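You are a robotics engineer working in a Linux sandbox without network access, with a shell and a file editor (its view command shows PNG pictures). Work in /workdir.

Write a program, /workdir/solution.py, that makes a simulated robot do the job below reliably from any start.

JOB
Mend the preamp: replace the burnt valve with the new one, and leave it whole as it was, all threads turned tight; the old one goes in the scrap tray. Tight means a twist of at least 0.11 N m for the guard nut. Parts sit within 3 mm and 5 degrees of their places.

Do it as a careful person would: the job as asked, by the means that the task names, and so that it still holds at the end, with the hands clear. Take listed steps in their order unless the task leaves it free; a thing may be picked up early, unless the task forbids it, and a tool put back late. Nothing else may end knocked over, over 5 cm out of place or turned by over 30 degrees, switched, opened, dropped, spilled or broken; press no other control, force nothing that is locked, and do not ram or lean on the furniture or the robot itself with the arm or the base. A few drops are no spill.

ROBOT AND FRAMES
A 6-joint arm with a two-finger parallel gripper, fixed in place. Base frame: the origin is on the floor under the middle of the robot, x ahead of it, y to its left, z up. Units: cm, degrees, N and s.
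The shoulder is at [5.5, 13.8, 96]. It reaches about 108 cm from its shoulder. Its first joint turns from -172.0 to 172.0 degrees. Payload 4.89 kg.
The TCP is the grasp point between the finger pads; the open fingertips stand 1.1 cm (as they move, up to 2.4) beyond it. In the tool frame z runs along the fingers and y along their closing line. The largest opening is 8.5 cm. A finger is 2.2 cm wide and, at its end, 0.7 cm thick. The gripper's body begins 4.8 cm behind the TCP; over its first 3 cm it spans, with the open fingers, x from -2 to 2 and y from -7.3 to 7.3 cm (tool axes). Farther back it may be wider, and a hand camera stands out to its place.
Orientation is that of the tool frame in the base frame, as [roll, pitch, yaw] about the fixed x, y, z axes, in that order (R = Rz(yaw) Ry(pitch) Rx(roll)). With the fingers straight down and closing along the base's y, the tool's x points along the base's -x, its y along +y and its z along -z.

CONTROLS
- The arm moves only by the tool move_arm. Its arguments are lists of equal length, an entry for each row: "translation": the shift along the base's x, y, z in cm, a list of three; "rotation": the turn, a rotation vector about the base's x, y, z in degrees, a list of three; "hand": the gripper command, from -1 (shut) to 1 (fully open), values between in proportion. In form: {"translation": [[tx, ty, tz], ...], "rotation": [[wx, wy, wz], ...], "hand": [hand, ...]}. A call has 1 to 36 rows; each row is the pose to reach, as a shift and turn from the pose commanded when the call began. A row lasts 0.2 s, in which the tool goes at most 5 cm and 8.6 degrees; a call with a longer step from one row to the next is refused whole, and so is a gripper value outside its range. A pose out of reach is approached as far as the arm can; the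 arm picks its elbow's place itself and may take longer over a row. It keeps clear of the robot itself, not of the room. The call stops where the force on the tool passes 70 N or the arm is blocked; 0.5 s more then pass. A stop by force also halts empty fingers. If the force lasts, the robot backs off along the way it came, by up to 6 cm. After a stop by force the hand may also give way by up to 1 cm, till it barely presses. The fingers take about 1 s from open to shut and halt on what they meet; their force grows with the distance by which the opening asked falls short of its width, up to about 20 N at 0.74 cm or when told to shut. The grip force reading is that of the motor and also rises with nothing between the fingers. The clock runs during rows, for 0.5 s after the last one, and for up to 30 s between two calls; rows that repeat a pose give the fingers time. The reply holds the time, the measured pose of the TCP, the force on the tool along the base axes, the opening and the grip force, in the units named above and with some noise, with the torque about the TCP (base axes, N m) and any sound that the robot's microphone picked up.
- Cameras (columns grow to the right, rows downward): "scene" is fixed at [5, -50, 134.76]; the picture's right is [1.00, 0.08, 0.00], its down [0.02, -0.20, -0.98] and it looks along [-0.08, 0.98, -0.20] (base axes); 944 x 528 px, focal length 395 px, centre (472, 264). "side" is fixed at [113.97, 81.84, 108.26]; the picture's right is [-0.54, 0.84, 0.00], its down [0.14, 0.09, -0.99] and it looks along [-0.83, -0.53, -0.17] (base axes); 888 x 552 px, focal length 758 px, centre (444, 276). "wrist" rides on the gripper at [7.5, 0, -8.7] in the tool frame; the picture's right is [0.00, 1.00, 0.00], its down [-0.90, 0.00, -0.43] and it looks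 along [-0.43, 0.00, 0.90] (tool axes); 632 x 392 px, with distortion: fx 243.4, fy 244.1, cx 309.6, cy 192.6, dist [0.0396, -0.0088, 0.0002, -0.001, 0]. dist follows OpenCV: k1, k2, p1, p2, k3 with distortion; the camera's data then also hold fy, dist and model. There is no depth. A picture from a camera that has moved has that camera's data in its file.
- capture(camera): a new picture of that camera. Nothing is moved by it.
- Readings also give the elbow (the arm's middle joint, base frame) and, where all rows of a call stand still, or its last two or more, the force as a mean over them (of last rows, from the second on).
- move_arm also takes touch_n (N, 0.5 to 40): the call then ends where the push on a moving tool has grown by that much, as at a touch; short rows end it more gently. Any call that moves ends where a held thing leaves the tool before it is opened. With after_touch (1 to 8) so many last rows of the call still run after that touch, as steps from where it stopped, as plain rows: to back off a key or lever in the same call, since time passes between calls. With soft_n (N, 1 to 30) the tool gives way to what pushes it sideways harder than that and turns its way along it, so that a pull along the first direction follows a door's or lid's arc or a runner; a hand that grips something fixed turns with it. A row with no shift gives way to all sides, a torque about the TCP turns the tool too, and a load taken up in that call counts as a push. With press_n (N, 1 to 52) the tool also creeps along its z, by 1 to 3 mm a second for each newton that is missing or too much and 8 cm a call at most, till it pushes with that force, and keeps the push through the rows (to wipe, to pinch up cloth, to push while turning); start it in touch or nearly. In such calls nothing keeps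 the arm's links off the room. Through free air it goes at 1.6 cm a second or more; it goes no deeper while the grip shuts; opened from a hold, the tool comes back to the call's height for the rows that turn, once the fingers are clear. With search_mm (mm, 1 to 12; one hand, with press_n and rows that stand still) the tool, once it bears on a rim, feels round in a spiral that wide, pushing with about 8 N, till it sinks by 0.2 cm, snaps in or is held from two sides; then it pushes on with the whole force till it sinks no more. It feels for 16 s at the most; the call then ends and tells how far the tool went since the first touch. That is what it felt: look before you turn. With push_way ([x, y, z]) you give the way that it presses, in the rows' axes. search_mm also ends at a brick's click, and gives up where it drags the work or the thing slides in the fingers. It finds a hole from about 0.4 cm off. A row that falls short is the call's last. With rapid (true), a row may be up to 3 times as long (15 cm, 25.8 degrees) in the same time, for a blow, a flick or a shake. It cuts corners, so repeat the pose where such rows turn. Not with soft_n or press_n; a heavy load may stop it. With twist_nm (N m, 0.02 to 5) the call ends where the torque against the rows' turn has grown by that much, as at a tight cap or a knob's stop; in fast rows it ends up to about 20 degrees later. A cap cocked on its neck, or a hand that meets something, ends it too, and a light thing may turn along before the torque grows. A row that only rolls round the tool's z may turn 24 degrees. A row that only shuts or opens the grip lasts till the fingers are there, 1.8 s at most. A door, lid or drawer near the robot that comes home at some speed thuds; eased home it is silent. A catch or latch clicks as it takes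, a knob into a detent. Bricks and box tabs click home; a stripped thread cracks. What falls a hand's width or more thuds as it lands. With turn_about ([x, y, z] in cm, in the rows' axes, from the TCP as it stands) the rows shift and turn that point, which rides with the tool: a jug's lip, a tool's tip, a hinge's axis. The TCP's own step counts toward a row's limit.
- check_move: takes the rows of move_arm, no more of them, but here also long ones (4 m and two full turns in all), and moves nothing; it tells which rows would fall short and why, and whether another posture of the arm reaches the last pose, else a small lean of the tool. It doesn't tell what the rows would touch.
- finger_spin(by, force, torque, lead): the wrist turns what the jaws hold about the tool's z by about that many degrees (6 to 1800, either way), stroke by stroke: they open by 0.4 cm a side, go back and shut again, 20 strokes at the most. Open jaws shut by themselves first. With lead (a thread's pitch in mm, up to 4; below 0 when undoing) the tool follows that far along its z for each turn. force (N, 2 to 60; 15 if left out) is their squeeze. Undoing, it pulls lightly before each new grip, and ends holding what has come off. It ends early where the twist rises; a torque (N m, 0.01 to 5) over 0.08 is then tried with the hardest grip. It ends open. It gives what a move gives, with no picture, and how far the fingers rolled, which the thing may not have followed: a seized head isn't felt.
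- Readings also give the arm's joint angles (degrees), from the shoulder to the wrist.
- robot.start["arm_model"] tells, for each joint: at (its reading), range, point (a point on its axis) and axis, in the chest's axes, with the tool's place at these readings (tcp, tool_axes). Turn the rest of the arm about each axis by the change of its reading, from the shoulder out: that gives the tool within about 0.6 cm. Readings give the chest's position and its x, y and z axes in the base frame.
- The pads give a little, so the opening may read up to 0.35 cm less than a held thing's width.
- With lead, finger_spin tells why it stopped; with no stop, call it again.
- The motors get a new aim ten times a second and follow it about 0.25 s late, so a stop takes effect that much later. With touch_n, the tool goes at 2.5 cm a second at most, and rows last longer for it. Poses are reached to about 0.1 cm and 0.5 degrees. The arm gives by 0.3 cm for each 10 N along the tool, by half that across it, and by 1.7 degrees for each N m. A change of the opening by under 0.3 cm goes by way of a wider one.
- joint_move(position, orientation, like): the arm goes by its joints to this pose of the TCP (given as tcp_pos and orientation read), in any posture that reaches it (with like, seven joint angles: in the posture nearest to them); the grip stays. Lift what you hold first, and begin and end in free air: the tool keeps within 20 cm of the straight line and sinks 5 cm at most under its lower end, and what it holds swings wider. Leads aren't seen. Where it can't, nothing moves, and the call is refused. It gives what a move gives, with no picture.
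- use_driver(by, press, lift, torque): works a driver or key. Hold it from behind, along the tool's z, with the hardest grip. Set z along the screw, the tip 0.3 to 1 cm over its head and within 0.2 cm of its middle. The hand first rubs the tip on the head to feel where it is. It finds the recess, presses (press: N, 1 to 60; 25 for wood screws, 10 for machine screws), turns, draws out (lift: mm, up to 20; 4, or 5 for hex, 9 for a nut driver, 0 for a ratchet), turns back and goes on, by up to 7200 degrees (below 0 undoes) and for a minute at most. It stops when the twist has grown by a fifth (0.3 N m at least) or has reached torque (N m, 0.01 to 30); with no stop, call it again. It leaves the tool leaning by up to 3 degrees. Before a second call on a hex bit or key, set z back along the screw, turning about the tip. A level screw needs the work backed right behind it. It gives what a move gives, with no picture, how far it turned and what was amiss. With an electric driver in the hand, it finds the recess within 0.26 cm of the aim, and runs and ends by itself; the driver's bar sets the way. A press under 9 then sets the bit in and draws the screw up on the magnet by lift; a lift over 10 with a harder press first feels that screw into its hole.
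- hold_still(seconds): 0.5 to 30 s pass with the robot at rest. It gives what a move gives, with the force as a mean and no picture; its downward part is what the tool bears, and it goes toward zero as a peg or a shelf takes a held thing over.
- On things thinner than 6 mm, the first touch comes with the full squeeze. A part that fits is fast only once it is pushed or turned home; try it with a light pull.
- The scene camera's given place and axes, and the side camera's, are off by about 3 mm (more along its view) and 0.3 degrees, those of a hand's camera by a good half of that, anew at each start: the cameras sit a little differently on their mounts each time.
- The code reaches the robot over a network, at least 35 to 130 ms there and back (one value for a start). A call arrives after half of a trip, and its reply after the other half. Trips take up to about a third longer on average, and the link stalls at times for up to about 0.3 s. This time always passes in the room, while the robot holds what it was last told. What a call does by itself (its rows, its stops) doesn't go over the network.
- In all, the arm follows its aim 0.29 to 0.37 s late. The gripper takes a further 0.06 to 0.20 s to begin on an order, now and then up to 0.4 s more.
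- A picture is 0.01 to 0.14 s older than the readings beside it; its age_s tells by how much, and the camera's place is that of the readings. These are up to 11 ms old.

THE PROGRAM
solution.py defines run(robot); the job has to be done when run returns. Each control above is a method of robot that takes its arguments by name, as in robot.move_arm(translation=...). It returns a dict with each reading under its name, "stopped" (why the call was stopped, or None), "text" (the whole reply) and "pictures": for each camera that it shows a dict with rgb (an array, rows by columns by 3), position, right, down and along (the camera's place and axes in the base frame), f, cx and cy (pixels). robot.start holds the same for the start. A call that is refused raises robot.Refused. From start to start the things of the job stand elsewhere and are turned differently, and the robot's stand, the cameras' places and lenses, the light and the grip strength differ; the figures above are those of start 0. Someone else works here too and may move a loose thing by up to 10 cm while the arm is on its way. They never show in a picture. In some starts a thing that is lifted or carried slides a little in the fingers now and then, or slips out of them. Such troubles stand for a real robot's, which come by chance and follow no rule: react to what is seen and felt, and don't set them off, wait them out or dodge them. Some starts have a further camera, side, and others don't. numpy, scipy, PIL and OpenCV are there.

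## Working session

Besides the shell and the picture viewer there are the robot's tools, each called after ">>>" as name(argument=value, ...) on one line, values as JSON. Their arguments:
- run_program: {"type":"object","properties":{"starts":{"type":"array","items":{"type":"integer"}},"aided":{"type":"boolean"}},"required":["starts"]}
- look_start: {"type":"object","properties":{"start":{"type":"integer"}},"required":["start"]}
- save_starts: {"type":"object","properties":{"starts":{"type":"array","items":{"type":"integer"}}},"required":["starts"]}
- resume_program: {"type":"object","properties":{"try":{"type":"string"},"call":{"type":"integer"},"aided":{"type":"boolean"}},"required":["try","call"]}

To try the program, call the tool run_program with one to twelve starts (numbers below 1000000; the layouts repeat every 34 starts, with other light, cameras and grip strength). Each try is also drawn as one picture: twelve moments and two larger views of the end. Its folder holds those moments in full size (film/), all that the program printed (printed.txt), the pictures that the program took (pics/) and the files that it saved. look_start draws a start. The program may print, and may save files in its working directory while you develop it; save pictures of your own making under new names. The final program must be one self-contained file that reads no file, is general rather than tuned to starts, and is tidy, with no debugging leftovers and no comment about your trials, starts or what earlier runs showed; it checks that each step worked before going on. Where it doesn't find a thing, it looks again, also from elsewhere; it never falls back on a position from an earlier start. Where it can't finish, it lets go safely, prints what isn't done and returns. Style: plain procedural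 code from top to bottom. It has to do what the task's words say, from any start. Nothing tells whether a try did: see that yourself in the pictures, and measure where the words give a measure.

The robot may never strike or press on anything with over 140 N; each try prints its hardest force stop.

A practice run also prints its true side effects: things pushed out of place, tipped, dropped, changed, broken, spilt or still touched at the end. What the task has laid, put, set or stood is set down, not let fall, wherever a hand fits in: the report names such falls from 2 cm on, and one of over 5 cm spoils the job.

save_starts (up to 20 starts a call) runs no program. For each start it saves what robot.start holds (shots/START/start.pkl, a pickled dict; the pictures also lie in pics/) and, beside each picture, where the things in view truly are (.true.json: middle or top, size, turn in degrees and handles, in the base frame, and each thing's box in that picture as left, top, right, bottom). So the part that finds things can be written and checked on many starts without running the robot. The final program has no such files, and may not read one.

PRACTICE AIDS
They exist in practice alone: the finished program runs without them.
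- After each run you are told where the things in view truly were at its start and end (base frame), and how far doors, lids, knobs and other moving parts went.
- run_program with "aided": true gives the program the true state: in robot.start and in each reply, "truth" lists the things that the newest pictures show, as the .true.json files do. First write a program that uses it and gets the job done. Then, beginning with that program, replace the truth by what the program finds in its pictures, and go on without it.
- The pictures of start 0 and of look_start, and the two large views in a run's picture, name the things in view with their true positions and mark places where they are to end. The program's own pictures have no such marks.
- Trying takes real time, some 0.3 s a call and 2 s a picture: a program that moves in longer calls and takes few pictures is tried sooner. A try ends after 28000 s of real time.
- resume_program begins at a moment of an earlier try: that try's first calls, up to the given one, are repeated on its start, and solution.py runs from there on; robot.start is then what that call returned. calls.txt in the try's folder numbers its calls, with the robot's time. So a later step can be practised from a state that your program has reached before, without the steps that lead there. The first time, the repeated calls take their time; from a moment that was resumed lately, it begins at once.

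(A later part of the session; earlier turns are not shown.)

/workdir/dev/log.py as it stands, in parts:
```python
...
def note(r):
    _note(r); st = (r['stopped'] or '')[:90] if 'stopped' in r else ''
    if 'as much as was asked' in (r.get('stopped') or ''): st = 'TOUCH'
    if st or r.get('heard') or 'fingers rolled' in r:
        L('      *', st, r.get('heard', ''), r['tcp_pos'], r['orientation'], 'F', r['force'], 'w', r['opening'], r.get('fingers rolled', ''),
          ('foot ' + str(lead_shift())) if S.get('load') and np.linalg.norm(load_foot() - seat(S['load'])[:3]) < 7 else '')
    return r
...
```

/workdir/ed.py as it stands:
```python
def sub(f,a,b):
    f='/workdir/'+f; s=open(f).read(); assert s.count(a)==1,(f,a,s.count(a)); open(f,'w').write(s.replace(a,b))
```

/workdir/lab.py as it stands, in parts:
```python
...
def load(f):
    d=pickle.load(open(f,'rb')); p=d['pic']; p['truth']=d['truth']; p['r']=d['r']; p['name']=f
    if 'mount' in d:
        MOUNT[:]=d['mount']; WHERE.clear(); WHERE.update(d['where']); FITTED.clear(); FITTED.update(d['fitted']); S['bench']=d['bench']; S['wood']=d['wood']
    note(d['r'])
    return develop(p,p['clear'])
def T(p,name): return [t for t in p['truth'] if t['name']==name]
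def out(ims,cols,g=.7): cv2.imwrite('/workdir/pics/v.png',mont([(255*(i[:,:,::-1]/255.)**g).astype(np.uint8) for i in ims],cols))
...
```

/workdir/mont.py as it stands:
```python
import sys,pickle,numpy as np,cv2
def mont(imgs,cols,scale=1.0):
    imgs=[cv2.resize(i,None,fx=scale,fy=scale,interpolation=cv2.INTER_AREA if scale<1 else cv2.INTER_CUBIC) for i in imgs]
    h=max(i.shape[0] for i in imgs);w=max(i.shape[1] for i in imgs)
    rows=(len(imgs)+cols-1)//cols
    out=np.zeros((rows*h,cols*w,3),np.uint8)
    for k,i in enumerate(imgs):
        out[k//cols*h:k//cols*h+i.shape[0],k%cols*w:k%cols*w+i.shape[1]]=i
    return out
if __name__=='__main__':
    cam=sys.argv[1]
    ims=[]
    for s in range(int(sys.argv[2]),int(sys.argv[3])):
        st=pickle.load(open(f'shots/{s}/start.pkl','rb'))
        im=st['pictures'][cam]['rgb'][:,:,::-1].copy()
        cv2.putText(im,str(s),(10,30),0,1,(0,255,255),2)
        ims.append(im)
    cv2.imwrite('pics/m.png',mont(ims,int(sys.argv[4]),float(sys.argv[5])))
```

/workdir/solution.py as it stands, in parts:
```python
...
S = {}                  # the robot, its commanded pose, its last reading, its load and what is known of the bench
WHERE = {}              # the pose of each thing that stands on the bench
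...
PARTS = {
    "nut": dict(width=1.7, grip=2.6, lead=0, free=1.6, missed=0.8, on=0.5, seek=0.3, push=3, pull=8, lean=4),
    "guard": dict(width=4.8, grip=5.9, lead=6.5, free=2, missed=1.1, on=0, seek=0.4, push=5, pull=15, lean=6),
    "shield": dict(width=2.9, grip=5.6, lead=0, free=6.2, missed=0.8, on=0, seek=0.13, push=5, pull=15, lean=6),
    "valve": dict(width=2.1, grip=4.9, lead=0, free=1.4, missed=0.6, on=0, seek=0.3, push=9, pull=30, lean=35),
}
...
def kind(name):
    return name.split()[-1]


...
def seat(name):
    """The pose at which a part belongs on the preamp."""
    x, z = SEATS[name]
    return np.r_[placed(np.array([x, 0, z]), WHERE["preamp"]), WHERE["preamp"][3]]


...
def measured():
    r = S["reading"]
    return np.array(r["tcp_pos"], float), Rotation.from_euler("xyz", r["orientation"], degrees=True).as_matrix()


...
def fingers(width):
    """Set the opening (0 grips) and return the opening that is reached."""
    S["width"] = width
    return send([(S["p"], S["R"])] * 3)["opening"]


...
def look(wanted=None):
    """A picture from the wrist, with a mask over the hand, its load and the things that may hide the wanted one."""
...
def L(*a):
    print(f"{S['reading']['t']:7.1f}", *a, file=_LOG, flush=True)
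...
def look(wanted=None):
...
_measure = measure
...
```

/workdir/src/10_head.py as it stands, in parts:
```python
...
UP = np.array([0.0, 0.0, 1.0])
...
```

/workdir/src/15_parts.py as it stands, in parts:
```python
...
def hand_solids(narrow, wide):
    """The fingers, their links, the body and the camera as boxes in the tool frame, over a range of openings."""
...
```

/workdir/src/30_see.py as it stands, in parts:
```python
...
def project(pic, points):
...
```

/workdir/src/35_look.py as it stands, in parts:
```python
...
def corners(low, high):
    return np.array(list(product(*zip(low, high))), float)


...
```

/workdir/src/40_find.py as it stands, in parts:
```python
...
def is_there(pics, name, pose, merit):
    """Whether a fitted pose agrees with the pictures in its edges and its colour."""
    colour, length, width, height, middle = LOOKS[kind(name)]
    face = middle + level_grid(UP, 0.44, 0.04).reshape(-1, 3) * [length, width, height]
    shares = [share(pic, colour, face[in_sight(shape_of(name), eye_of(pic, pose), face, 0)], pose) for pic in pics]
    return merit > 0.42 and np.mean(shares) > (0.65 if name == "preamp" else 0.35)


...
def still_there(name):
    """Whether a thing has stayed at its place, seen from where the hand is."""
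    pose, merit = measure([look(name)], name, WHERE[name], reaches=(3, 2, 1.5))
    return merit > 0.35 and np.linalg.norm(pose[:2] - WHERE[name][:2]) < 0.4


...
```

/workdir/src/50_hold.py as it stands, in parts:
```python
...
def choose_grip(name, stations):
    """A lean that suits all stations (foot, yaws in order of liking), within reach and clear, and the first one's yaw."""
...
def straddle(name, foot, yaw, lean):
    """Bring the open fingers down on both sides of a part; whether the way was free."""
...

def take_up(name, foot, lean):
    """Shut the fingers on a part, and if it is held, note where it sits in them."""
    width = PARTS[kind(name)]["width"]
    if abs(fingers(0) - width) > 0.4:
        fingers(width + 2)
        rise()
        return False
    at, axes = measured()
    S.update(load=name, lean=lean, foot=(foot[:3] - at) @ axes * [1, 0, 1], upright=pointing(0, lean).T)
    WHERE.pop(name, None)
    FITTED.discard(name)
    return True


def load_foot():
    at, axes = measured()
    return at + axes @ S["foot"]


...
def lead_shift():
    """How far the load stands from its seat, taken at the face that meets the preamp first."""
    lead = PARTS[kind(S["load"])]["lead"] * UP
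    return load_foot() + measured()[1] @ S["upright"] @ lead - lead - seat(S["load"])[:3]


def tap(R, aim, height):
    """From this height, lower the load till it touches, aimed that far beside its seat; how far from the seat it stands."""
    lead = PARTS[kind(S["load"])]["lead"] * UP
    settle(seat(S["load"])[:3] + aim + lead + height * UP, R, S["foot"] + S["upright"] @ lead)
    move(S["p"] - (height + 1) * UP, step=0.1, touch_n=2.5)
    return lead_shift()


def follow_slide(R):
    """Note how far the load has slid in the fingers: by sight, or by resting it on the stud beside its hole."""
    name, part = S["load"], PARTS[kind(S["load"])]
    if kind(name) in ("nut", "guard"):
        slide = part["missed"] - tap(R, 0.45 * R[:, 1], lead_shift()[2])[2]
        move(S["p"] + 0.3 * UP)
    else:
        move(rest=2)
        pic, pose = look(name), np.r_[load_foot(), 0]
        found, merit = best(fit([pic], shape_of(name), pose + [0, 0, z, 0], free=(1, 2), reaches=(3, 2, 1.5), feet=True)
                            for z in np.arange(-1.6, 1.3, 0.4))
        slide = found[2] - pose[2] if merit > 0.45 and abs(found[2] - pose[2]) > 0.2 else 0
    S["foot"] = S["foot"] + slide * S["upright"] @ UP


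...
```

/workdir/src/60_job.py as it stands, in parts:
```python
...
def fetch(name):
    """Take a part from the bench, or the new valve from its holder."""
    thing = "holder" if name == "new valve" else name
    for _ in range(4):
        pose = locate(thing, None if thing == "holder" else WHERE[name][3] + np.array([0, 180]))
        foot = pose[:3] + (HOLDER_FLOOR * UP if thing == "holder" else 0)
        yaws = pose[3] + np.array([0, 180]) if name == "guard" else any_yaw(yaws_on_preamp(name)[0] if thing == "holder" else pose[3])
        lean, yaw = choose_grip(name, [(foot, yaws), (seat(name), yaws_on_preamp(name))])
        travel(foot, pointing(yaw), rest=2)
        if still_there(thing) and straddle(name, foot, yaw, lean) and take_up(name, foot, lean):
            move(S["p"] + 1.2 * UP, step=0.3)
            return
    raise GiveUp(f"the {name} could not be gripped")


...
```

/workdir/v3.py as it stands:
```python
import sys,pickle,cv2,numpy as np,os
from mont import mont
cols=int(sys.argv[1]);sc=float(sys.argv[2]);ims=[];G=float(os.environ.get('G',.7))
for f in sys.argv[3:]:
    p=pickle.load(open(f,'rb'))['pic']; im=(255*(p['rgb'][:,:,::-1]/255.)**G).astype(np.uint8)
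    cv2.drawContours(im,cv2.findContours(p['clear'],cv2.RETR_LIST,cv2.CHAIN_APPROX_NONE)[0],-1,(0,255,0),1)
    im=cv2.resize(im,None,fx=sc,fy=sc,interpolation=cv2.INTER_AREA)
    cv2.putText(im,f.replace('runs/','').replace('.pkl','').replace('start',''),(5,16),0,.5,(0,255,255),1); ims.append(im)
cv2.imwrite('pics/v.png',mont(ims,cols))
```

```bash
cd /workdir && cp -r src src_029 && python3 - <<'E'
from ed import sub
sub('src/50_hold.py','''    """Note how far the load has slid in the fingers: by sight, or by resting it on the stud beside its hole."""
    name, part = S["load"], PARTS[kind(S["load"])]
    if kind(name) in ("nut", "guard"):
        slide = part["missed"] - tap(R, 0.45 * R[:, 1], lead_shift()[2])[2]''','''    """Note how far the load has slid in the fingers: the shield by sight, other parts by a light touch beside their seat."""
    name, part = S["load"], PARTS[kind(S["load"])]
    if name != "shield":
        slide = part["missed"] - tap(R, 0.5 * R[:, 1], lead_shift()[2])[2]''')
sub('src/50_hold.py','''def take_up(name, foot, lean):''','''def centre(name, foot, yaw):
    """Shut the fingers on a round part crosswise to the grip that is to follow; where that leaves its foot."""
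    lean, across = choose_grip(name, [(foot, yaw + np.array([90, -90]))])
    if not straddle(name, foot, across, lean):
        return foot
    fingers(0)
    at, axes = measured()
    fingers(PARTS[kind(name)]["width"] + 2)
    return foot + (at - foot) @ axes[:, 1] * axes[:, 1] * [1, 1, 0]


def take_up(name, foot, lean):''')
sub('src/60_job.py','''        if still_there(thing) and straddle(name, foot, yaw, lean) and take_up(name, foot, lean):''','''        if not still_there(thing):
            continue
        if kind(name) in ("nut", "shield"):
            foot = centre(name, foot, yaw)
        if straddle(name, foot, yaw, lean) and take_up(name, foot, lean):''')
sub('src/40_find.py','''    return merit > 0.42 and np.mean(shares) > (0.65 if name == "preamp" else 0.35)''','''    least_merit, least_share = (0.42, 0.65) if name == "preamp" else (0.56, 0.35)
    return merit > least_merit and np.mean(shares) > least_share''')
E
cat > dev/x1.py <<'E'

_rel = release
def release():
    if S['load'] and kind(S['load']) == 'valve' and np.linalg.norm(load_foot() - seat(S['load'])[:3]) > 3:
        g = 'tray' if S['load'] == 'burnt valve' else 'holder'
        pic = look(g); r = _measure([pic], g, WHERE[g], reaches=(3, 2, 1.5)); L('   ground', g, r[0] - WHERE[g], r[1])
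    _rel()
E
./mk.sh "" "" dev/x1.py; grep -n "_RES=" solution.py
```

```text
(no output)
```

>>> run_program(starts=[10,13,14,16,17,18,19,43,46,49,36,41], aided=true)

```text
start 10: the program ran to its end; ended at 1635 s after 452 calls; force stops 0; side effects: none; picture: runs/030_start10/film.png
truly, at the start (base frame, cm): valve preamp middle [74.5, 55.6, 81.6], turned -36.0 degrees; valve shield middle [77.5, 53.8, 82.8], turned -36.0 degrees; valve guard middle [77.5, 53.8, 83.2], turned -36.0 degrees; new valve middle [87.7, 47.1, 79.2], turned -45.0 degrees; guard nut middle [74.6, 55.9, 87.1], turned -36.0 degrees; guard nut middle [80.4, 51.7, 87.1], turned -36.0 degrees; scrap top [62.1, 66.0, 76.4], turned -36.0 degrees
truly, at the end (base frame, cm): valve preamp middle [74.5, 55.5, 81.6], turned -37.0 degrees; valve shield middle [77.6, 53.7, 82.8], turned -37.0 degrees; valve guard middle [77.6, 53.8, 83.2], turned -37.0 degrees; new valve middle [77.5, 53.7, 82.7], turned -106.0 degrees; guard nut middle [74.6, 55.9, 87.1], turned -64.0 degrees; guard nut middle [80.4, 51.6, 87.1], turned 172.0 degrees; burnt valve middle [61.9, 66.1, 79.0], turned -36.0 degrees; scrap top [62.1, 66.0, 76.4], turned -36.0 degrees; valve holder middle [89.2, 48.7, 76.6], turned -45.0 degrees; scrap tray middle [62.1, 66.0, 77.1], turned -36.0 degrees; pliers middle [77.6, 81.3, 76.8], turned -17.0 degrees; tool drawer middle [80.9, 50.5, 62.3], slid to 0.0 (shut 0.0, open 32.0); open pedal shell middle [98.6, 76.7, 77.8], turned -69.0 degrees
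truly, parts that move: tool drawer slides from 0 (shut) to 320 (open) mm: 0 at the start, 0 to 0 on the way, 0 at the end; heat knob turns from 0 (shut) to 270 (open) degrees: 0 at the start, 0 to 0 on the way, 0 at the end
Done: the new valve is in, the preamp is closed and tight, and the burnt valve is in the scrap tray.
t 1634.6 real 1992

start 13: the program ran to its end; ended at 971 s after 322 calls; force stops 0; side effects: none; picture: runs/030_start13/film.png
truly, at the start (base frame, cm): valve preamp middle [76.0, 41.0, 81.6], turned 1.0 degrees; valve shield middle [79.5, 41.5, 82.8], turned 1.0 degrees; valve guard middle [79.5, 41.5, 83.2], turned 1.0 degrees; new valve middle [85.5, 32.1, 79.2], turned -65.0 degrees; guard nut middle [75.9, 41.4, 87.1], turned 1.0 degrees; guard nut middle [83.1, 41.5, 87.1], turned 1.0 degrees; scrap top [62.0, 51.8, 76.4], turned -55.0 degrees
truly, at the end (base frame, cm): valve preamp middle [76.0, 41.0, 81.6], turned 1.0 degrees; valve shield middle [79.4, 41.5, 82.8], turned 12.0 degrees; valve guard middle [79.6, 41.5, 83.2], turned 1.0 degrees; new valve middle [79.5, 41.5, 82.7], turned -65.0 degrees; guard nut middle [69.9, 32.5, 76.6], turned 80.0 degrees; guard nut middle [64.5, 37.9, 76.6], turned -11.0 degrees; burnt valve middle [61.9, 51.7, 79.0], turned -16.0 degrees; scrap top [62.0, 51.8, 76.4], turned -55.0 degrees; valve holder middle [87.4, 33.0, 76.6], turned -65.0 degrees; scrap tray middle [62.0, 51.8, 77.1], turned -55.0 degrees; tool drawer middle [84.5, 39.9, 62.3], slid to 0.0 (shut 0.0, open 32.0)
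truly, parts that move: tool drawer slides from 0 (shut) to 320 (open) mm: 0 at the start, 0 to 0 on the way, 0 at the end; cleaning cupboard door turns from 0 (shut) to 100 (open) degrees: 0 at the start, 0 to 0 on the way, 0 at the end
Stopped: there is no way to get at the inner nut or its place. Not done: put on the inner nut; put on the outer nut.
t 970.5 real 1378

start 14: the program ran to its end; ended at 1443 s after 405 calls; force stops 0; side effects: none; picture: runs/030_start14/film.png
truly, at the start (base frame, cm): valve preamp middle [59.6, 41.0, 81.6], turned -45.0 degrees; valve shield middle [62.3, 38.8, 82.8], turned -45.0 degrees; valve guard middle [62.3, 38.8, 83.2], turned -45.0 degrees; new valve middle [70.3, 43.6, 79.2], turned -20.0 degrees; guard nut middle [59.8, 41.3, 87.1], turned -45.0 degrees; guard nut middle [64.9, 36.2, 87.1], turned -45.0 degrees; scrap top [52.2, 63.1, 76.4], turned -67.0 degrees
truly, at the end (base frame, cm): valve preamp middle [59.6, 41.0, 81.6], turned -45.0 degrees; valve shield middle [62.3, 38.8, 82.8], turned -44.0 degrees; valve guard middle [62.3, 38.7, 83.2], turned -45.0 degrees; new valve middle [62.3, 38.8, 82.7], turned -20.0 degrees; guard nut middle [59.8, 41.3, 87.1], turned -67.0 degrees; guard nut middle [64.9, 36.2, 87.1], turned -66.0 degrees; burnt valve middle [52.2, 63.1, 79.0], turned -45.0 degrees; scrap top [52.2, 63.1, 76.4], turned -67.0 degrees; valve holder middle [70.9, 45.6, 76.6], turned -20.0 degrees; scrap tray middle [52.2, 63.1, 77.1], turned -67.0 degrees; tool drawer middle [70.3, 39.9, 62.3], slid to 0.0 (shut 0.0, open 32.0); pliers middle [67.0, 70.7, 76.8], turned -17.0 degrees
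truly, parts that move: tool drawer slides from 0 (shut) to 320 (open) mm: 0 at the start, 0 to 0 on the way, 0 at the end; heat knob turns from 0 (shut) to 270 (open) degrees: 0 at the start, 0 to 0 on the way, 0 at the end; lead drawer slides from 0 (shut) to 320 (open) mm: 0 at the start, 0 to 0 on the way, 0 at the end
Done: the new valve is in, the preamp is closed and tight, and the burnt valve is in the scrap tray.
t 1443.3 real 1820

start 16: the program ran to its end; ended at 919 s after 287 calls; force stops 0; side effects: none; picture: runs/030_start16/film.png
truly, at the start (base frame, cm): valve preamp middle [66.7, 29.4, 81.6], turned -46.0 degrees; valve shield middle [69.5, 27.2, 82.8], turned -46.0 degrees; valve guard middle [69.5, 27.2, 83.2], turned -46.0 degrees; new valve middle [65.7, 44.8, 79.2], turned -45.0 degrees; guard nut middle [67.0, 29.8, 87.1], turned -46.0 degrees; guard nut middle [72.0, 24.6, 87.1], turned -46.0 degrees; scrap top [57.8, 55.9, 76.4], turned 151.0 degrees
truly, at the end (base frame, cm): valve preamp middle [66.7, 29.4, 81.6], turned -46.0 degrees; valve shield middle [79.9, 29.6, 77.5], turned -3.0 degrees; valve guard middle [85.9, 13.8, 79.3], turned -46.0 degrees; new valve middle [69.5, 27.2, 82.7], turned -45.0 degrees; guard nut middle [78.1, 38.1, 76.6], turned 100.0 degrees; guard nut middle [83.5, 26.2, 76.6], turned 111.0 degrees; scrap top [57.8, 55.9, 76.4], turned 151.0 degrees
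truly, parts that move: tool drawer slides from 0 (shut) to 320 (open) mm: 0 at the start, 0 to 0 on the way, 0 at the end; heat knob turns from 0 (shut) to 270 (open) degrees: 0 at the start, 0 to 0 on the way, 0 at the end; lead drawer slides from 0 (shut) to 320 (open) mm: 0 at the start, 0 to 0 on the way, 0 at the end
Stopped: the shield was not found. Not done: put on the shield; put on the guard; put on the inner nut; put on the outer nut.
t 918.8 real 1163

start 17: the program ran to its end; ended at 661 s after 152 calls; force stops 0; side effects: none; picture: runs/030_start17/film.png
truly, at the start (base frame, cm): valve preamp middle [72.0, 38.8, 81.6], turned -37.0 degrees; valve shield middle [75.0, 37.0, 82.8], turned -37.0 degrees; valve guard middle [75.0, 37.0, 83.2], turned -37.0 degrees; new valve middle [80.9, 22.1, 79.2], turned -54.0 degrees; guard nut middle [72.2, 39.2, 87.1], turned -37.0 degrees; guard nut middle [77.9, 34.8, 87.1], turned -37.0 degrees; scrap top [56.6, 54.7, 76.4], turned -26.0 degrees; scrap tray middle [56.6, 54.7, 77.1], turned -26.0 degrees
truly, at the end (base frame, cm): valve preamp middle [72.0, 38.8, 81.6], turned -37.0 degrees; valve shield middle [75.0, 37.0, 82.8], turned -37.0 degrees; valve guard middle [91.0, 7.5, 78.4], turned -8.0 degrees; new valve middle [80.9, 22.1, 79.2], turned -54.0 degrees; guard nut middle [67.6, 26.0, 76.6], turned 113.0 degrees; guard nut middle [63.0, 34.6, 76.6], turned -140.0 degrees; scrap top [56.6, 54.7, 76.4], turned -26.0 degrees; valve holder middle [82.6, 23.4, 76.6], turned -54.0 degrees
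truly, parts that move: tool drawer slides from 0 (shut) to 320 (open) mm: 0 at the start, 0 to 0 on the way, 0 at the end; heat knob turns from 0 (shut) to 270 (open) degrees: 0 at the start, 0 to 0 on the way, 0 at the end
Stopped: the guard was not found. Not done: take off the guard; take off the shield; take off the burnt valve; put on the new valve; put on the shield; put on the guard; put on the inner nut; put on the outer nut.
t 661.1 real 847

start 18: the program ran to its end; ended at 961 s after 321 calls; force stops 0; side effects: none; picture: runs/030_start18/film.png
truly, at the start (base frame, cm): valve preamp middle [69.6, 56.6, 81.6], turned -60.0 degrees; valve shield middle [71.7, 53.8, 82.8], turned -60.0 degrees; valve guard middle [71.7, 53.8, 83.2], turned -60.0 degrees; new valve middle [76.7, 39.4, 79.2], turned -68.0 degrees; guard nut middle [69.9, 56.9, 87.1], turned -60.0 degrees; guard nut middle [73.6, 50.7, 87.1], turned -60.0 degrees; scrap top [87.7, 62.5, 76.4], turned 86.0 degrees
truly, at the end (base frame, cm): valve preamp middle [69.6, 56.7, 81.6], turned -60.0 degrees; valve shield middle [71.7, 53.8, 82.8], turned -59.0 degrees; valve guard middle [71.8, 53.9, 83.2], turned -60.0 degrees; new valve middle [71.7, 53.8, 82.7], turned -68.0 degrees; guard nut middle [64.3, 47.4, 76.6], turned -72.0 degrees; guard nut middle [59.8, 53.4, 76.6], turned -58.0 degrees; burnt valve middle [86.4, 61.4, 79.0], turned -120.0 degrees; scrap top [87.7, 62.5, 76.4], turned 86.0 degrees; valve holder middle [78.7, 40.2, 76.6], turned -68.0 degrees; scrap tray middle [87.7, 62.5, 77.1], turned 86.0 degrees; pliers middle [77.6, 81.3, 76.8], turned -17.0 degrees
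truly, parts that move: tool drawer slides from 0 (shut) to 320 (open) mm: 0 at the start, 0 to 0 on the way, 0 at the end; cleaning cupboard door turns from 0 (shut) to 100 (open) degrees: 0 at the start, 0 to 0 on the way, 0 at the end; heat knob turns from 0 (shut) to 270 (open) degrees: 0 at the start, 0 to 0 on the way, 0 at the end
Stopped: there is no way to get at the inner nut or its place. Not done: put on the inner nut; put on the outer nut.
t 960.5 real 1293

start 19: the program ran to its end; ended at 1507 s after 441 calls; force stops 0; side effects: none; picture: runs/030_start19/film.png
truly, at the start (base frame, cm): valve preamp middle [67.3, 46.9, 81.6], turned -51.0 degrees; valve shield middle [69.9, 44.5, 82.8], turned -51.0 degrees; valve guard middle [69.9, 44.5, 83.2], turned -51.0 degrees; new valve middle [58.0, 36.5, 79.2], turned -20.0 degrees; guard nut middle [67.6, 47.3, 87.1], turned -51.0 degrees; guard nut middle [72.2, 41.7, 87.1], turned -51.0 degrees; scrap top [50.1, 46.7, 76.4], turned -14.0 degrees; valve holder middle [58.8, 38.6, 76.6], turned -20.0 degrees
truly, at the end (base frame, cm): valve preamp middle [67.3, 46.9, 81.6], turned -51.0 degrees; valve shield middle [69.9, 44.4, 82.8], turned -51.0 degrees; valve guard middle [69.8, 44.5, 83.2], turned -50.0 degrees; new valve middle [69.9, 44.5, 82.7], turned -20.0 degrees; guard nut middle [67.6, 47.3, 87.1], turned -65.0 degrees; guard nut middle [72.2, 41.7, 87.1], turned -74.0 degrees; burnt valve middle [50.1, 46.6, 79.0], turned -51.0 degrees; scrap top [50.1, 46.7, 76.4], turned -14.0 degrees; valve holder middle [58.8, 38.6, 76.6], turned -21.0 degrees; scrap tray middle [50.1, 46.7, 77.1], turned -14.0 degrees; open pedal shell middle [88.0, 66.1, 77.8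], turned -69.0 degrees; pliers middle [67.0, 70.7, 76.8], turned -17.0 degrees; tool drawer middle [70.3, 40.0, 62.3], slid to 0.0 (shut 0.0, open 32.0); pedal circuit board middle [100.0, 57.7, 77.0], turned -41.0 degrees
truly, parts that move: tool drawer slides from 0 (shut) to 320 (open) mm: 0 at the start, 0 to 0 on the way, 0 at the end; heat knob turns from 0 (shut) to 270 (open) degrees: 0 at the start, 0 to 0 on the way, 0 at the end; soldering station switch turns from -12 (shut) to 12 (open) degrees: -12 at the start, -12 to -12 on the way, -12 at the end
Done: the new valve is in, the preamp is closed and tight, and the burnt valve is in the scrap tray.
t 1506.6 real 1948

start 43: the program ran to its end; ended at 1536 s after 458 calls; force stops 0; side effects: none; picture: runs/030_start43/film.png
truly, at the start (base frame, cm): valve preamp middle [59.7, 49.9, 81.6], turned -75.0 degrees; valve shield middle [61.0, 46.6, 82.8], turned -75.0 degrees; valve guard middle [61.0, 46.6, 83.2], turned -75.0 degrees; new valve middle [75.1, 44.7, 79.2], turned -64.0 degrees; guard nut middle [60.1, 50.1, 87.1], turned -75.0 degrees; guard nut middle [61.9, 43.1, 87.1], turned -75.0 degrees; scrap top [50.3, 67.6, 76.4], turned -52.0 degrees
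truly, at the end (base frame, cm): valve preamp middle [59.7, 49.8, 81.6], turned -76.0 degrees; valve shield middle [61.0, 46.6, 82.8], turned -89.0 degrees; valve guard middle [61.0, 46.5, 83.2], turned -75.0 degrees; new valve middle [60.9, 46.5, 82.7], turned -64.0 degrees; guard nut middle [60.1, 50.0, 87.1], turned -85.0 degrees; guard nut middle [61.8, 43.0, 87.1], turned 119.0 degrees; burnt valve middle [50.2, 67.6, 79.0], turned -89.0 degrees; scrap top [50.3, 67.6, 76.4], turned -52.0 degrees; valve holder middle [77.1, 45.6, 76.6], turned -64.0 degrees; scrap tray middle [50.3, 67.6, 77.1], turned -52.0 degrees; tool drawer middle [70.3, 47.0, 62.3], slid to 0.0 (shut 0.0, open 32.0); pliers middle [67.0, 77.7, 76.8], turned -17.0 degrees
truly, parts that move: tool drawer slides from 0 (shut) to 320 (open) mm: 0 at the start, 0 to 0 on the way, 0 at the end
Done: the new valve is in, the preamp is closed and tight, and the burnt valve is in the scrap tray.
t 1536.4 real 1933

start 46: the program ran to its end; ended at 1662 s after 535 calls; force stops 0; side effects: none; picture: runs/030_start46/film.png
truly, at the start (base frame, cm): valve preamp middle [51.2, 49.9, 81.6], turned -50.0 degrees; valve shield middle [53.8, 47.4, 82.8], turned -50.0 degrees; valve guard middle [53.8, 47.4, 83.2], turned -50.0 degrees; new valve middle [68.7, 37.7, 79.2], turned -32.0 degrees; guard nut middle [51.5, 50.2, 87.1], turned -50.0 degrees; guard nut middle [56.1, 44.6, 87.1], turned -50.0 degrees; scrap top [63.5, 55.8, 76.4], turned -54.0 degrees
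truly, at the end (base frame, cm): valve preamp middle [51.2, 49.8, 81.6], turned -51.0 degrees; valve shield middle [53.8, 47.4, 82.8], turned -50.0 degrees; valve guard middle [53.7, 47.3, 83.2], turned -50.0 degrees; new valve middle [53.7, 47.4, 82.7], turned -32.0 degrees; guard nut middle [51.5, 50.2, 87.1], turned -61.0 degrees; guard nut middle [56.0, 44.6, 87.1], turned -62.0 degrees; burnt valve middle [63.3, 55.8, 79.0], turned -51.0 degrees; scrap top [63.5, 55.8, 76.4], turned -54.0 degrees; scrap tray middle [63.5, 55.8, 77.1], turned -54.0 degrees; valve holder middle [69.8, 39.5, 76.6], turned -32.0 degrees; pliers middle [63.5, 74.2, 76.8], turned -17.0 degrees; tool drawer middle [66.8, 43.5, 62.3], slid to 0.0 (shut 0.0, open 32.0)
truly, parts that move: tool drawer slides from 0 (shut) to 320 (open) mm: 0 at the start, 0 to 0 on the way, 0 at the end; heat knob turns from 0 (shut) to 270 (open) degrees: 0 at the start, 0 to 0 on the way, 0 at the end; cleaning cupboard door turns from 0 (shut) to 100 (open) degrees: 0 at the start, 0 to 0 on the way, 0 at the end; soldering station switch turns from -12 (shut) to 12 (open) degrees: -12 at the start, -12 to -12 on the way, -12 at the end
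Done: the new valve is in, the preamp is closed and tight, and the burnt valve is in the scrap tray.
t 1662.4 real 2021

start 49: the program ran to its end; ended at 1500 s after 411 calls; force stops 0; side effects: none; picture: runs/030_start49/film.png
truly, at the start (base frame, cm): valve preamp middle [76.8, 44.8, 81.6], turned -24.0 degrees; valve shield middle [80.2, 43.8, 82.8], turned -24.0 degrees; valve guard middle [80.2, 43.8, 83.2], turned -24.0 degrees; new valve middle [87.6, 33.9, 79.2], turned -41.0 degrees; guard nut middle [76.9, 45.2, 87.1], turned -24.0 degrees; guard nut middle [83.5, 42.3, 87.1], turned -24.0 degrees; scrap top [60.4, 42.9, 76.4], turned -48.0 degrees
truly, at the end (base frame, cm): valve preamp middle [76.8, 44.8, 81.6], turned -24.0 degrees; valve shield middle [80.2, 43.7, 82.8], turned -11.0 degrees; valve guard middle [80.2, 43.7, 83.2], turned -24.0 degrees; new valve middle [80.2, 43.7, 82.7], turned -36.0 degrees; guard nut middle [76.9, 45.2, 87.1], turned -52.0 degrees; guard nut middle [83.5, 42.3, 87.1], turned -38.0 degrees; burnt valve middle [60.3, 42.9, 79.0], turned -24.0 degrees; scrap top [60.4, 42.9, 76.4], turned -48.0 degrees; valve holder middle [89.0, 35.6, 76.6], turned -40.0 degrees; scrap tray middle [60.4, 42.9, 77.1], turned -48.0 degrees; pliers middle [77.6, 67.2, 76.8], turned -17.0 degrees; open pedal shell middle [98.6, 62.6, 77.8], turned -69.0 degrees; tool drawer middle [80.9, 36.4, 62.3], slid to 0.0 (shut 0.0, open 32.0); pedal circuit board middle [110.6, 54.1, 77.0], turned -41.0 degrees
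truly, parts that move: tool drawer slides from 0 (shut) to 320 (open) mm: 0 at the start, 0 to 0 on the way, 0 at the end; heat knob turns from 0 (shut) to 270 (open) degrees: 0 at the start, 0 to 0 on the way, 0 at the end; cleaning cupboard door turns from 0 (shut) to 100 (open) degrees: 0 at the start, 0 to 0 on the way, 0 at the end
Done: the new valve is in, the preamp is closed and tight, and the burnt valve is in the scrap tray.
t 1500.4 real 1968

start 36: the program ran to its end; ended at 1516 s after 471 calls; force stops 0; side effects: none; picture: runs/030_start36/film.png
truly, at the start (base frame, cm): valve preamp middle [58.5, 46.4, 81.6], turned -31.0 degrees; valve shield middle [61.7, 44.9, 82.8], turned -31.0 degrees; valve guard middle [61.7, 44.9, 83.2], turned -31.0 degrees; new valve middle [68.7, 36.1, 79.2], turned -31.0 degrees; guard nut middle [58.6, 46.8, 87.1], turned -31.0 degrees; guard nut middle [64.8, 43.1, 87.1], turned -31.0 degrees; scrap top [61.5, 62.9, 76.4], turned -29.0 degrees
truly, at the end (base frame, cm): valve preamp middle [58.5, 46.4, 81.6], turned -31.0 degrees; valve shield middle [61.7, 44.9, 82.8], turned -32.0 degrees; valve guard middle [61.7, 45.0, 83.2], turned -31.0 degrees; new valve middle [61.7, 44.9, 82.7], turned -31.0 degrees; guard nut middle [58.7, 46.8, 87.1], turned -56.0 degrees; guard nut middle [64.8, 43.1, 87.1], turned 144.0 degrees; burnt valve middle [61.5, 62.5, 79.0], turned -31.0 degrees; scrap top [61.5, 62.9, 76.4], turned -29.0 degrees; valve holder middle [69.9, 38.1, 76.6], turned -32.0 degrees; scrap tray middle [61.5, 62.9, 77.1], turned -29.0 degrees; tool drawer middle [70.3, 47.0, 62.3], slid to 0.0 (shut 0.0, open 32.0); pliers middle [67.0, 77.7, 76.8], turned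 -17.0 degrees
truly, parts that move: tool drawer slides from 0 (shut) to 320 (open) mm: 0 at the start, 0 to 0 on the way, 0 at the end; heat knob turns from 0 (shut) to 270 (open) degrees: 0 at the start, 0 to 0 on the way, 0 at the end
Done: the new valve is in, the preamp is closed and tight, and the burnt valve is in the scrap tray.
t 1515.9 real 1846

start 41: the program ran to its end; ended at 1519 s after 445 calls; force stops 0; side effects: none; picture: runs/030_start41/film.png
truly, at the start (base frame, cm): valve preamp middle [70.5, 39.6, 81.6], turned -49.0 degrees; valve shield middle [73.1, 37.2, 82.8], turned -49.0 degrees; valve guard middle [73.1, 37.2, 83.2], turned -49.0 degrees; new valve middle [88.0, 31.0, 79.2], turned -38.0 degrees; guard nut middle [70.7, 39.9, 87.1], turned -49.0 degrees; guard nut middle [75.4, 34.5, 87.1], turned -49.0 degrees; scrap top [83.9, 50.8, 76.4], turned -102.0 degrees
truly, at the end (base frame, cm): valve preamp middle [70.5, 39.6, 81.6], turned -50.0 degrees; valve shield middle [73.0, 37.1, 82.8], turned -47.0 degrees; valve guard middle [73.1, 37.1, 83.2], turned -49.0 degrees; new valve middle [73.1, 37.2, 82.7], turned -38.0 degrees; guard nut middle [70.7, 39.9, 87.1], turned -71.0 degrees; guard nut middle [75.4, 34.4, 87.1], turned -74.0 degrees; burnt valve middle [83.4, 50.3, 79.0], turned 11.0 degrees; scrap top [83.9, 50.8, 76.4], turned -102.0 degrees; valve holder middle [89.3, 32.7, 76.6], turned -38.0 degrees; scrap tray middle [83.9, 50.8, 77.1], turned -102.0 degrees; tool drawer middle [80.9, 36.4, 62.3], slid to 0.0 (shut 0.0, open 32.0); pliers middle [77.6, 67.2, 76.8], turned -17.0 degrees
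truly, parts that move: tool drawer slides from 0 (shut) to 320 (open) mm: 0 at the start, 0 to 0 on the way, 0 at the end; heat knob turns from 0 (shut) to 270 (open) degrees: 0 at the start, 0 to 0 on the way, 0 at the end; cleaning cupboard door turns from 0 (shut) to 100 (open) degrees: 0 at the start, 0 to 0 on the way, 0 at the end
Done: the new valve is in, the preamp is closed and tight, and the burnt valve is in the scrap tray.
t 1518.8 real 1884
```

```bash
cd /workdir && python3 sm.py runs/030_* | sed 's/| survey | -outer | -inner//' | cut -c1-520; grep -h "   ground" runs/030*/log.txt | cut -c1-90
```

```text
030_start10   | -guard | -shield | -burnt | +new .61 s+0.01 .14 .05S | +shield s+0.00 -.02 -.02 | +guard 1.11 s+0.01 -.02 -.02 | +inner .80 s+0.00 .47 .47 | +outer !take_up@1375.7 ?outer@1377.4 .80 s+0.00 .58 .50 END 1634.6
030_start13   | -guard | -shield | -burnt | +new .61 s+0.01 .12 .02S | +shield s+0.00 -.01 -.01 | +guard 1.09 s-0.01 .08 .01 | +inner [943.5 GiveUp there is no way to get at the inner nut or its place] [951.0 GiveUp there is no way to get at the inner nut or its place] [958.2 GiveUp there is no way to get at the inner nut or its place] [966.0 GiveUp there is no way to get at the inner nut or its place] END 970.5
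030_start14   | -guard | -shield | -burnt | +new .59 s-0.01 .10 .01S | +shield s+0.00 .82 .81 .02 .03 | +guard 1.09 s-0.01 -.01 -.01 | +inner .77 s-0.03 .52 .52 | +outer .78 s-0.02 .49 .49 END 1443.3
030_start16   | -guard | -shield | -burnt | +new .60 s+0.00 .00S .00 | +shield <804.0 thud> [804.0 Lost shield] !seen_on_seat@810.3 ?shield@812.5 ?shield@817.6 ?shield@819.8 ?shield@829.1 ?shield@831.9 ?shield@846.8 ?shield@859.5 ?shield@875.9 ?shield@880.4 ?shield@890.1 ?shield@900.8 ?shield@914.0 [914.0 GiveUp the shield was not found] END 918.8
030_start17  | survey | -outer <283.4 thud> [283.4 Lost outer nut] !seen_on_seat@291.3 ?outer@293.2 | -inner | -guard <573.9 thud> [573.9 Lost guard] !seen_on_seat@580.2 ?guard@583.8 ?guard@610.0 ?guard@620.4 ?guard@637.8 ?guard@656.0 [656.0 GiveUp the guard was not found] END 661.1
030_start18   | -guard | -shield | -burnt | +new .60 s+0.00 .27 .02S | +shield s+0.00 .00 .00 | +guard 1.11 s+0.01 -.02 -.02 | +inner [930.8 GiveUp there is no way to get at the inner nut or its place] [938.8 GiveUp there is no way to get at the inner nut or its place] [947.1 GiveUp there is no way to get at the inner nut or its place] [955.6 GiveUp there is no way to get at the inner nut or its place] END 960.5
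030_start19   | -guard | -shield | -burnt | +new .60 s+0.00 .11 .01S | +shield s+0.00 .09 .09 | +guard 1.11 s+0.01 -.02 -.03 | +inner .81 s+0.01 .49 .49 | +outer .80 s+0.00 .76 .49 .49 END 1506.6
030_start36   | -guard | -shield | -burnt | +new .58 s-0.02 .03S .03 | +shield s+0.00 .79 .81 .00 .00 | +guard 1.08 s-0.02 .02 .01 | +inner .58 s-0.22 .48 .48 | +outer .79 s-0.01 .78 .49 .49 END 1515.9
030_start41   | -guard | -shield | -burnt | +new .57 s-0.03 .12 .02S | +shield s+0.00 -.01 -.01 | +guard !take_up@861.1 ?guard@862.8 1.09 s-0.01 -.01 -.01 | +inner .79 s-0.01 .50 .50 | +outer .81 s+0.01 .48 .48 END 1518.8
030_start43   | -guard | -shield | -burnt | +new .73 s+0.13 .49 .01S .01 | +shield s+0.00 .03 .03 | +guard 1.11 s+0.01 .35 .03 | +inner .46 s-0.34 .50 .50 | +outer .81 s+0.01 .74 .48 .48 END 1536.4
030_start46   | -guard | -shield | -burnt | +new .60 s+0.00 .51 .19 .02S | +shield s+0.00 .11P .11 -.00 [908.6 GiveUp the shield did not go on] s+0.00 .81 .10 .10 | +guard 1.14 s+0.04 .93 -.04 -.04 | +inner .78 s-0.02 .51 .51 | +outer .80 s+0.00 .74 .46 .46 END 1662.4
030_start49   | -guard | -shield | -burnt | +new .60 s+0.00 .27 .01S | +shield s+0.00 .81 .82 .02 .02 | +guard 1.39 s+0.29 .01 .01 | +inner .82 s+0.02 .46 .46 | +outer .64 s-0.16 .48 .48 END 1500.4
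  793.6    ground tray [ 0.08 -0.12  0.   -0.53] 0.8471324035750079
  714.1    ground tray [0.08 0.11 0.   0.28] 0.7954534406984202
  684.3    ground tray [ 0.06  0.02  0.   -0.38] 0.7454750799973651
  688.5    ground tray [ 0.03 -0.11  0.   -2.72] 0.552174571473507
  698.6    ground tray [-0.09 -0.04  0.   -0.2 ] 0.9044895083517698
  697.9    ground tray [0.06 0.02 0.   0.05] 0.9675628526333684
  690.9    ground tray [-0.02  0.04  0.   -0.32] 0.7608025771243567
  681.5    ground tray [ 0.05  0.08  0.   -0.45] 0.9084998927362539
  695.3    ground tray [-0.06  0.07  0.   -0.59] 0.9318438499967062
  688.8    ground tray [-0.    0.1   0.   -0.21] 0.8855682926222391
  710.4    ground tray [ 0.04 -0.05  0.   -0.04] 0.8846976486907946
```

```bash
cd /workdir && for s in 16 17; do grep -B7 -A6 "left the tool" runs/030_start$s/log.txt | cut -c1-220; echo; done; tail -22 runs/030_start13/log.txt | cut -c1-200
```

```text
  764.7       pic 041_shield 
  764.7         measure shield [0.03 0.04 0.   0.  ] 0.78
  764.7 still_there shield -> True
  764.7 choose_grip shield -> [0.00 44.57]
  776.6 straddle shield [85.47 34.53 75.98] 44.57 0.00 -> True
  795.1 straddle shield [85.5  34.5  75.98] -45.43 0.00 -> True
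  796.9 take_up shield [85.5  34.5  75.98] 0.00 -> True
  804.0       * stopped in row 13: the held thing left the tool; the commanded pose is now the measured on thud [76.52, 32.23, 94.4] [179.6, 0.0, -153.2] F [0.2, 0.7, -0.8] w 0.0  
  804.0 !!! Lost shield
  810.3       pic 042_preamp 
  810.3         measure shield [0.1 0.  0.  0. ] 0.22
  810.3   seen_on_seat shield -> False
  812.5       pic 043_shield 
  812.5         refine shield [-0.44 -0.25  0.    1.2 ] 0.19

   79.5 straddle outer nut [ 77.95  34.75  86.46 -37.03] 16.13 0.00 -> True
   81.5 take_up outer nut [ 77.95  34.75  86.46 -37.03] 0.00 -> True
  148.2       *   [77.89, 34.83, 89.26] [179.3, -0.5, -14.5] F [0.9, -0.2, -0.5] w 2.58 -870.0 foot [-0.11  0.06  0.23]
  224.2       *   [77.84, 34.8, 89.55] [-180.0, -0.7, -15.0] F [0.8, 0.6, -0.6] w 2.58 -900.0 foot [-0.14  0.06  0.52]
  270.5       * it has come off its thread and is still held  [77.86, 34.74, 90.17] [-179.6, -0.4, -14.9] F [0.0, 0.2, 0.3] w 1.64 -540.0 foot [-0.13  0.02  1.14]
  271.8 unscrew outer nut -> None
  273.6 choose_grip outer nut -> [0 225.10]
  283.4       * stopped in row 20: the held thing left the tool; the commanded pose is now the measured on thud [61.66, 34.86, 91.52] [179.9, 0.1, 55.4] F [-0.4, -0.2, 0.0] w 0.0  
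  283.4 !!! Lost outer nut
  291.3       pic 017_preamp 
  291.3         measure outer nut [-0.26  0.09  0.    0.  ] 0.2
  291.3   seen_on_seat outer nut -> False
  293.2       pic 018_nut 
  293.2         refine outer nut [0.43 0.1  0.   0.  ] 0.21
--
  553.7     is_there [pic pic] preamp [ 75.06  36.91  75.96 -37.17] 0.84 -> True
  553.7   inspect preamp -> [ 75.06  36.91  75.96 -37.17]
  553.7 locate preamp -> [ 75.08  36.92  75.96 -37.03]
  553.7 choose_grip guard -> [0.00 -37.03]
  564.3 straddle guard [ 75.08  36.92  79.86 -37.03] -37.03 0.00 -> True
  566.2 take_up guard [ 75.08  36.92  79.86 -37.03] 0.00 -> True
  569.9 choose_grip guard -> [0.00 -37.05]
  573.9       * stopped in row 9: the held thing left the tool; the commanded pose is now the measured one thud [91.38, 10.74, 94.77] [179.8, -0.1, 143.1] F [-0.3, -0.6, 0.6] w 0.01  
  573.9 !!! Lost guard
  580.2       pic 028_preamp 
  580.2         measure guard [ 0.12 -0.09  0.   -0.03] 0.21
  580.2   seen_on_seat guard -> False
  583.8       pic 029_guard 
  583.8         refine guard [-0.68  0.37  0.   -1.83] 0.15

  953.0         refine inner nut [0.01 0.   0.   0.  ] 0.87
  953.0         share brass 0.83 529
  953.0     is_there [pic] inner nut [69.83 32.41 76.   96.7 ] 0.87 -> True
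  953.0   inspect inner nut -> [69.83 32.41 76.   96.7 ]
  953.0 locate inner nut [ 96.7 276.7] -> [69.83 32.41 76.   96.7 ]
  953.0 choose_grip inner nut -> [0.00 96.70]
  958.2       pic 056_nut 
  958.2         measure inner nut [0.04 0.01 0.   0.  ] 0.78
  958.2 still_there inner nut -> True
  958.2 !!! GiveUp there is no way to get at the inner nut or its place
  960.3       pic 057_nut 
  960.3         refine inner nut [0.01 0.01 0.   0.  ] 0.86
  960.3         share brass 0.84 529
  960.3     is_there [pic] inner nut [69.84 32.42 76.   96.7 ] 0.86 -> True
  960.3   inspect inner nut -> [69.84 32.42 76.   96.7 ]
  960.3 locate inner nut [ 96.7 276.7] -> [69.84 32.42 76.   96.7 ]
  960.3 choose_grip inner nut -> [0.00 96.70]
  966.0       pic 058_nut 
  966.0         measure inner nut [ 0.03 -0.01  0.    0.  ] 0.73
  966.0 still_there inner nut -> True
  966.0 !!! GiveUp there is no way to get at the inner nut or its place
  970.5 END [ 0.17  0.12  0.15  0.06 -0.03 -0.15] 76.0
```

```bash
cd /workdir && python3 -c "
from lab import *
for r,n,k in [('030_start16','valve shield','04[2-6]'),('030_start17','valve guard','0{28,29,30,31,32,33}'),('030_start17','guard nut','01[789]')]:
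  import subprocess
  for f in subprocess.check_output(['bash','-c',f'ls runs/{r}/{k}*.pkl']).decode().split():
    p=load(f)
    for t in T(p,n): print(f,{k:v for k,v in t.items() if k not in('box','name')})
"; python3 v3.py 2 1 runs/030_start16/04[346]*.pkl runs/030_start17/0{29,30,32}*.pkl
```

```text
runs/030_start16/042_preamp.pkl {'centre': [79.9, 29.6, 77.5], 'size': [2.9, 2.9, 5.8], 'yaw': -3.0, 'tilt': 90, 'foot_top_z': [75.4, 79.5]}
runs/030_start16/043_shield.pkl {'centre': [79.9, 29.6, 77.5], 'size': [2.9, 2.9, 5.8], 'yaw': -3.0, 'tilt': 90, 'foot_top_z': [75.4, 79.5]}
runs/030_start16/044_shield.pkl {'centre': [79.9, 29.6, 77.5], 'size': [2.9, 2.9, 5.8], 'yaw': -3.0, 'tilt': 90, 'foot_top_z': [75.4, 79.5]}
runs/030_start16/045_shield.pkl {'centre': [79.9, 29.6, 77.5], 'size': [2.9, 2.9, 5.8], 'yaw': -3.0, 'tilt': 90, 'foot_top_z': [75.4, 79.5]}
runs/030_start16/046_shield.pkl {'centre': [79.9, 29.6, 77.5], 'size': [2.9, 2.9, 5.8], 'yaw': -3.0, 'tilt': 90, 'foot_top_z': [75.4, 79.5]}
runs/030_start17/028_preamp.pkl {'centre': [91.0, 7.5, 78.4], 'size': [9.2, 4.8, 6.6], 'yaw': -8.0, 'tilt': 90, 'foot_top_z': [76.0, 80.8]}
runs/030_start17/029_guard.pkl {'centre': [91.0, 7.5, 78.4], 'size': [9.2, 4.8, 6.6], 'yaw': -8.0, 'tilt': 90, 'foot_top_z': [76.0, 80.8]}
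runs/030_start17/030_guard.pkl {'centre': [91.0, 7.5, 78.4], 'size': [9.2, 4.8, 6.6], 'yaw': -8.0, 'tilt': 90, 'foot_top_z': [76.0, 80.8]}
runs/030_start17/031_guard.pkl {'centre': [91.0, 7.5, 78.4], 'size': [9.2, 4.8, 6.6], 'yaw': -8.0, 'tilt': 90, 'foot_top_z': [76.0, 80.8]}
runs/030_start17/032_guard.pkl {'centre': [91.0, 7.5, 78.4], 'size': [9.2, 4.8, 6.6], 'yaw': -8.0, 'tilt': 90, 'foot_top_z': [76.0, 80.8]}
runs/030_start17/033_guard.pkl {'centre': [91.0, 7.5, 78.4], 'size': [9.2, 4.8, 6.6], 'yaw': -8.0, 'tilt': 90, 'foot_top_z': [76.0, 80.8]}
runs/030_start17/017_preamp.pkl {'centre': [72.2, 39.2, 87.1], 'size': [1.7, 1.7, 1.2], 'yaw': -37.0, 'tilt': 0, 'foot_top_z': [86.5, 87.7]}
runs/030_start17/017_preamp.pkl {'centre': [63.0, 34.6, 76.6], 'size': [1.7, 1.7, 1.2], 'yaw': -140.0, 'tilt': 0, 'foot_top_z': [76.0, 77.2]}
runs/030_start17/018_nut.pkl {'centre': [72.2, 39.2, 87.1], 'size': [1.7, 1.7, 1.2], 'yaw': -37.0, 'tilt': 0, 'foot_top_z': [86.5, 87.7]}
runs/030_start17/018_nut.pkl {'centre': [63.0, 34.6, 76.6], 'size': [1.7, 1.7, 1.2], 'yaw': -140.0, 'tilt': 0, 'foot_top_z': [76.0, 77.2]}
runs/030_start17/019_nut.pkl {'centre': [72.2, 39.2, 87.1], 'size': [1.7, 1.7, 1.2], 'yaw': -37.0, 'tilt': 0, 'foot_top_z': [86.5, 87.7]}
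runs/030_start17/019_nut.pkl {'centre': [63.0, 34.6, 76.6], 'size': [1.7, 1.7, 1.2], 'yaw': -140.0, 'tilt': 0, 'foot_top_z': [76.0, 77.2]}
```

View /workdir/pics/v.png

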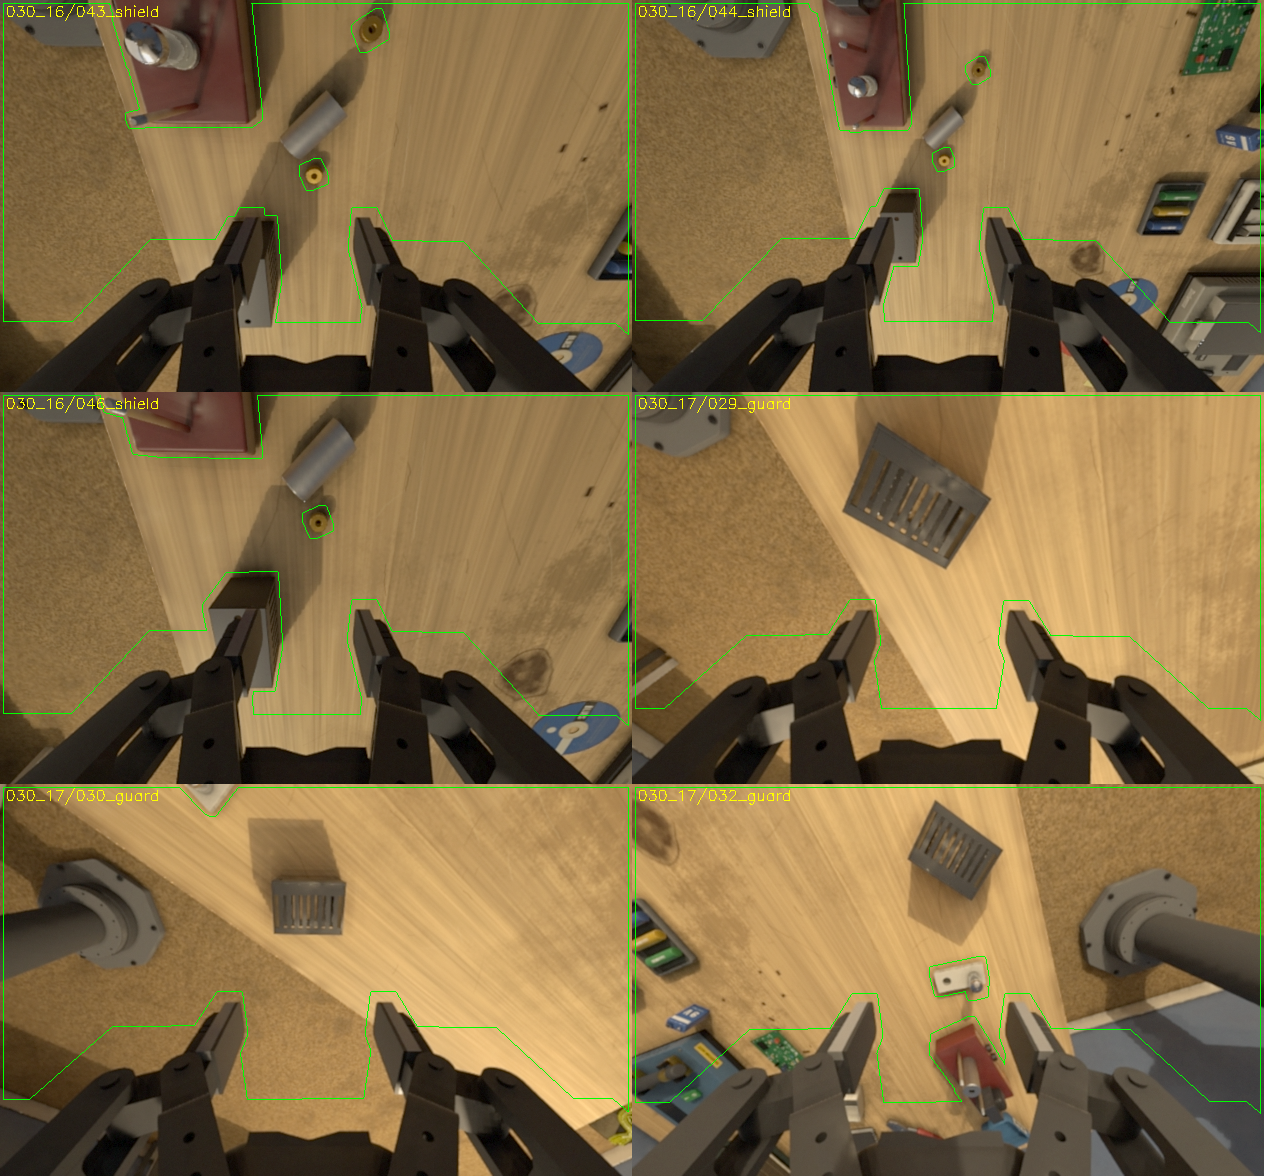

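```bash
cd /workdir && ls runs/030_start14/film | head -20; python3 - <<'E'
import cv2,numpy as np,glob
fs=sorted(glob.glob('/workdir/runs/030_start14/film/*'))
for f in fs[:3]: print(f,cv2.imread(f).shape if f.endswith('png') or f.endswith('jpg') else '')
import pickle
d=pickle.load(open('/workdir/shots/0/start.pkl','rb'))
from lab import *
note(d); at,ax=measured(); ims=[]
for cam in ('side','scene'):
    p=dict(d['pictures'][cam]); p.setdefault('dist',[0]*5); p.setdefault('fy',p['f'])
    c=project(p,at+8*UP); s=5 if cam=='scene' else 2.4; o=c-300/s
    im=cv2.warpAffine(p['rgb'],np.array([[s,0,-o[0]*s],[0,s,-o[1]*s]]),(600,600),flags=cv2.INTER_CUBIC)
    raw=im.copy()
    for b in hand_solids(8.5,8.5):
        q=(project(p,at+corners(*b)@ax.T)-o)*s
        cv2.polylines(im,[cv2.convexHull(q.astype(np.int32))],True,(0,255,0),1)
    ims+= [im]
out(ims,2,.6)
E
```

```text
00_0s.png
01_28s.png
02_48s.png
03_70s.png
04_227s.png
05_322s.png
06_516s.png
07_645s.png
08_803s.png
09_989s.png
10_1215s.png
11_1443s.png
/workdir/runs/030_start14/film/00_0s.png (400, 640, 3)
/workdir/runs/030_start14/film/01_28s.png (400, 640, 3)
/workdir/runs/030_start14/film/02_48s.png (400, 640, 3)
```

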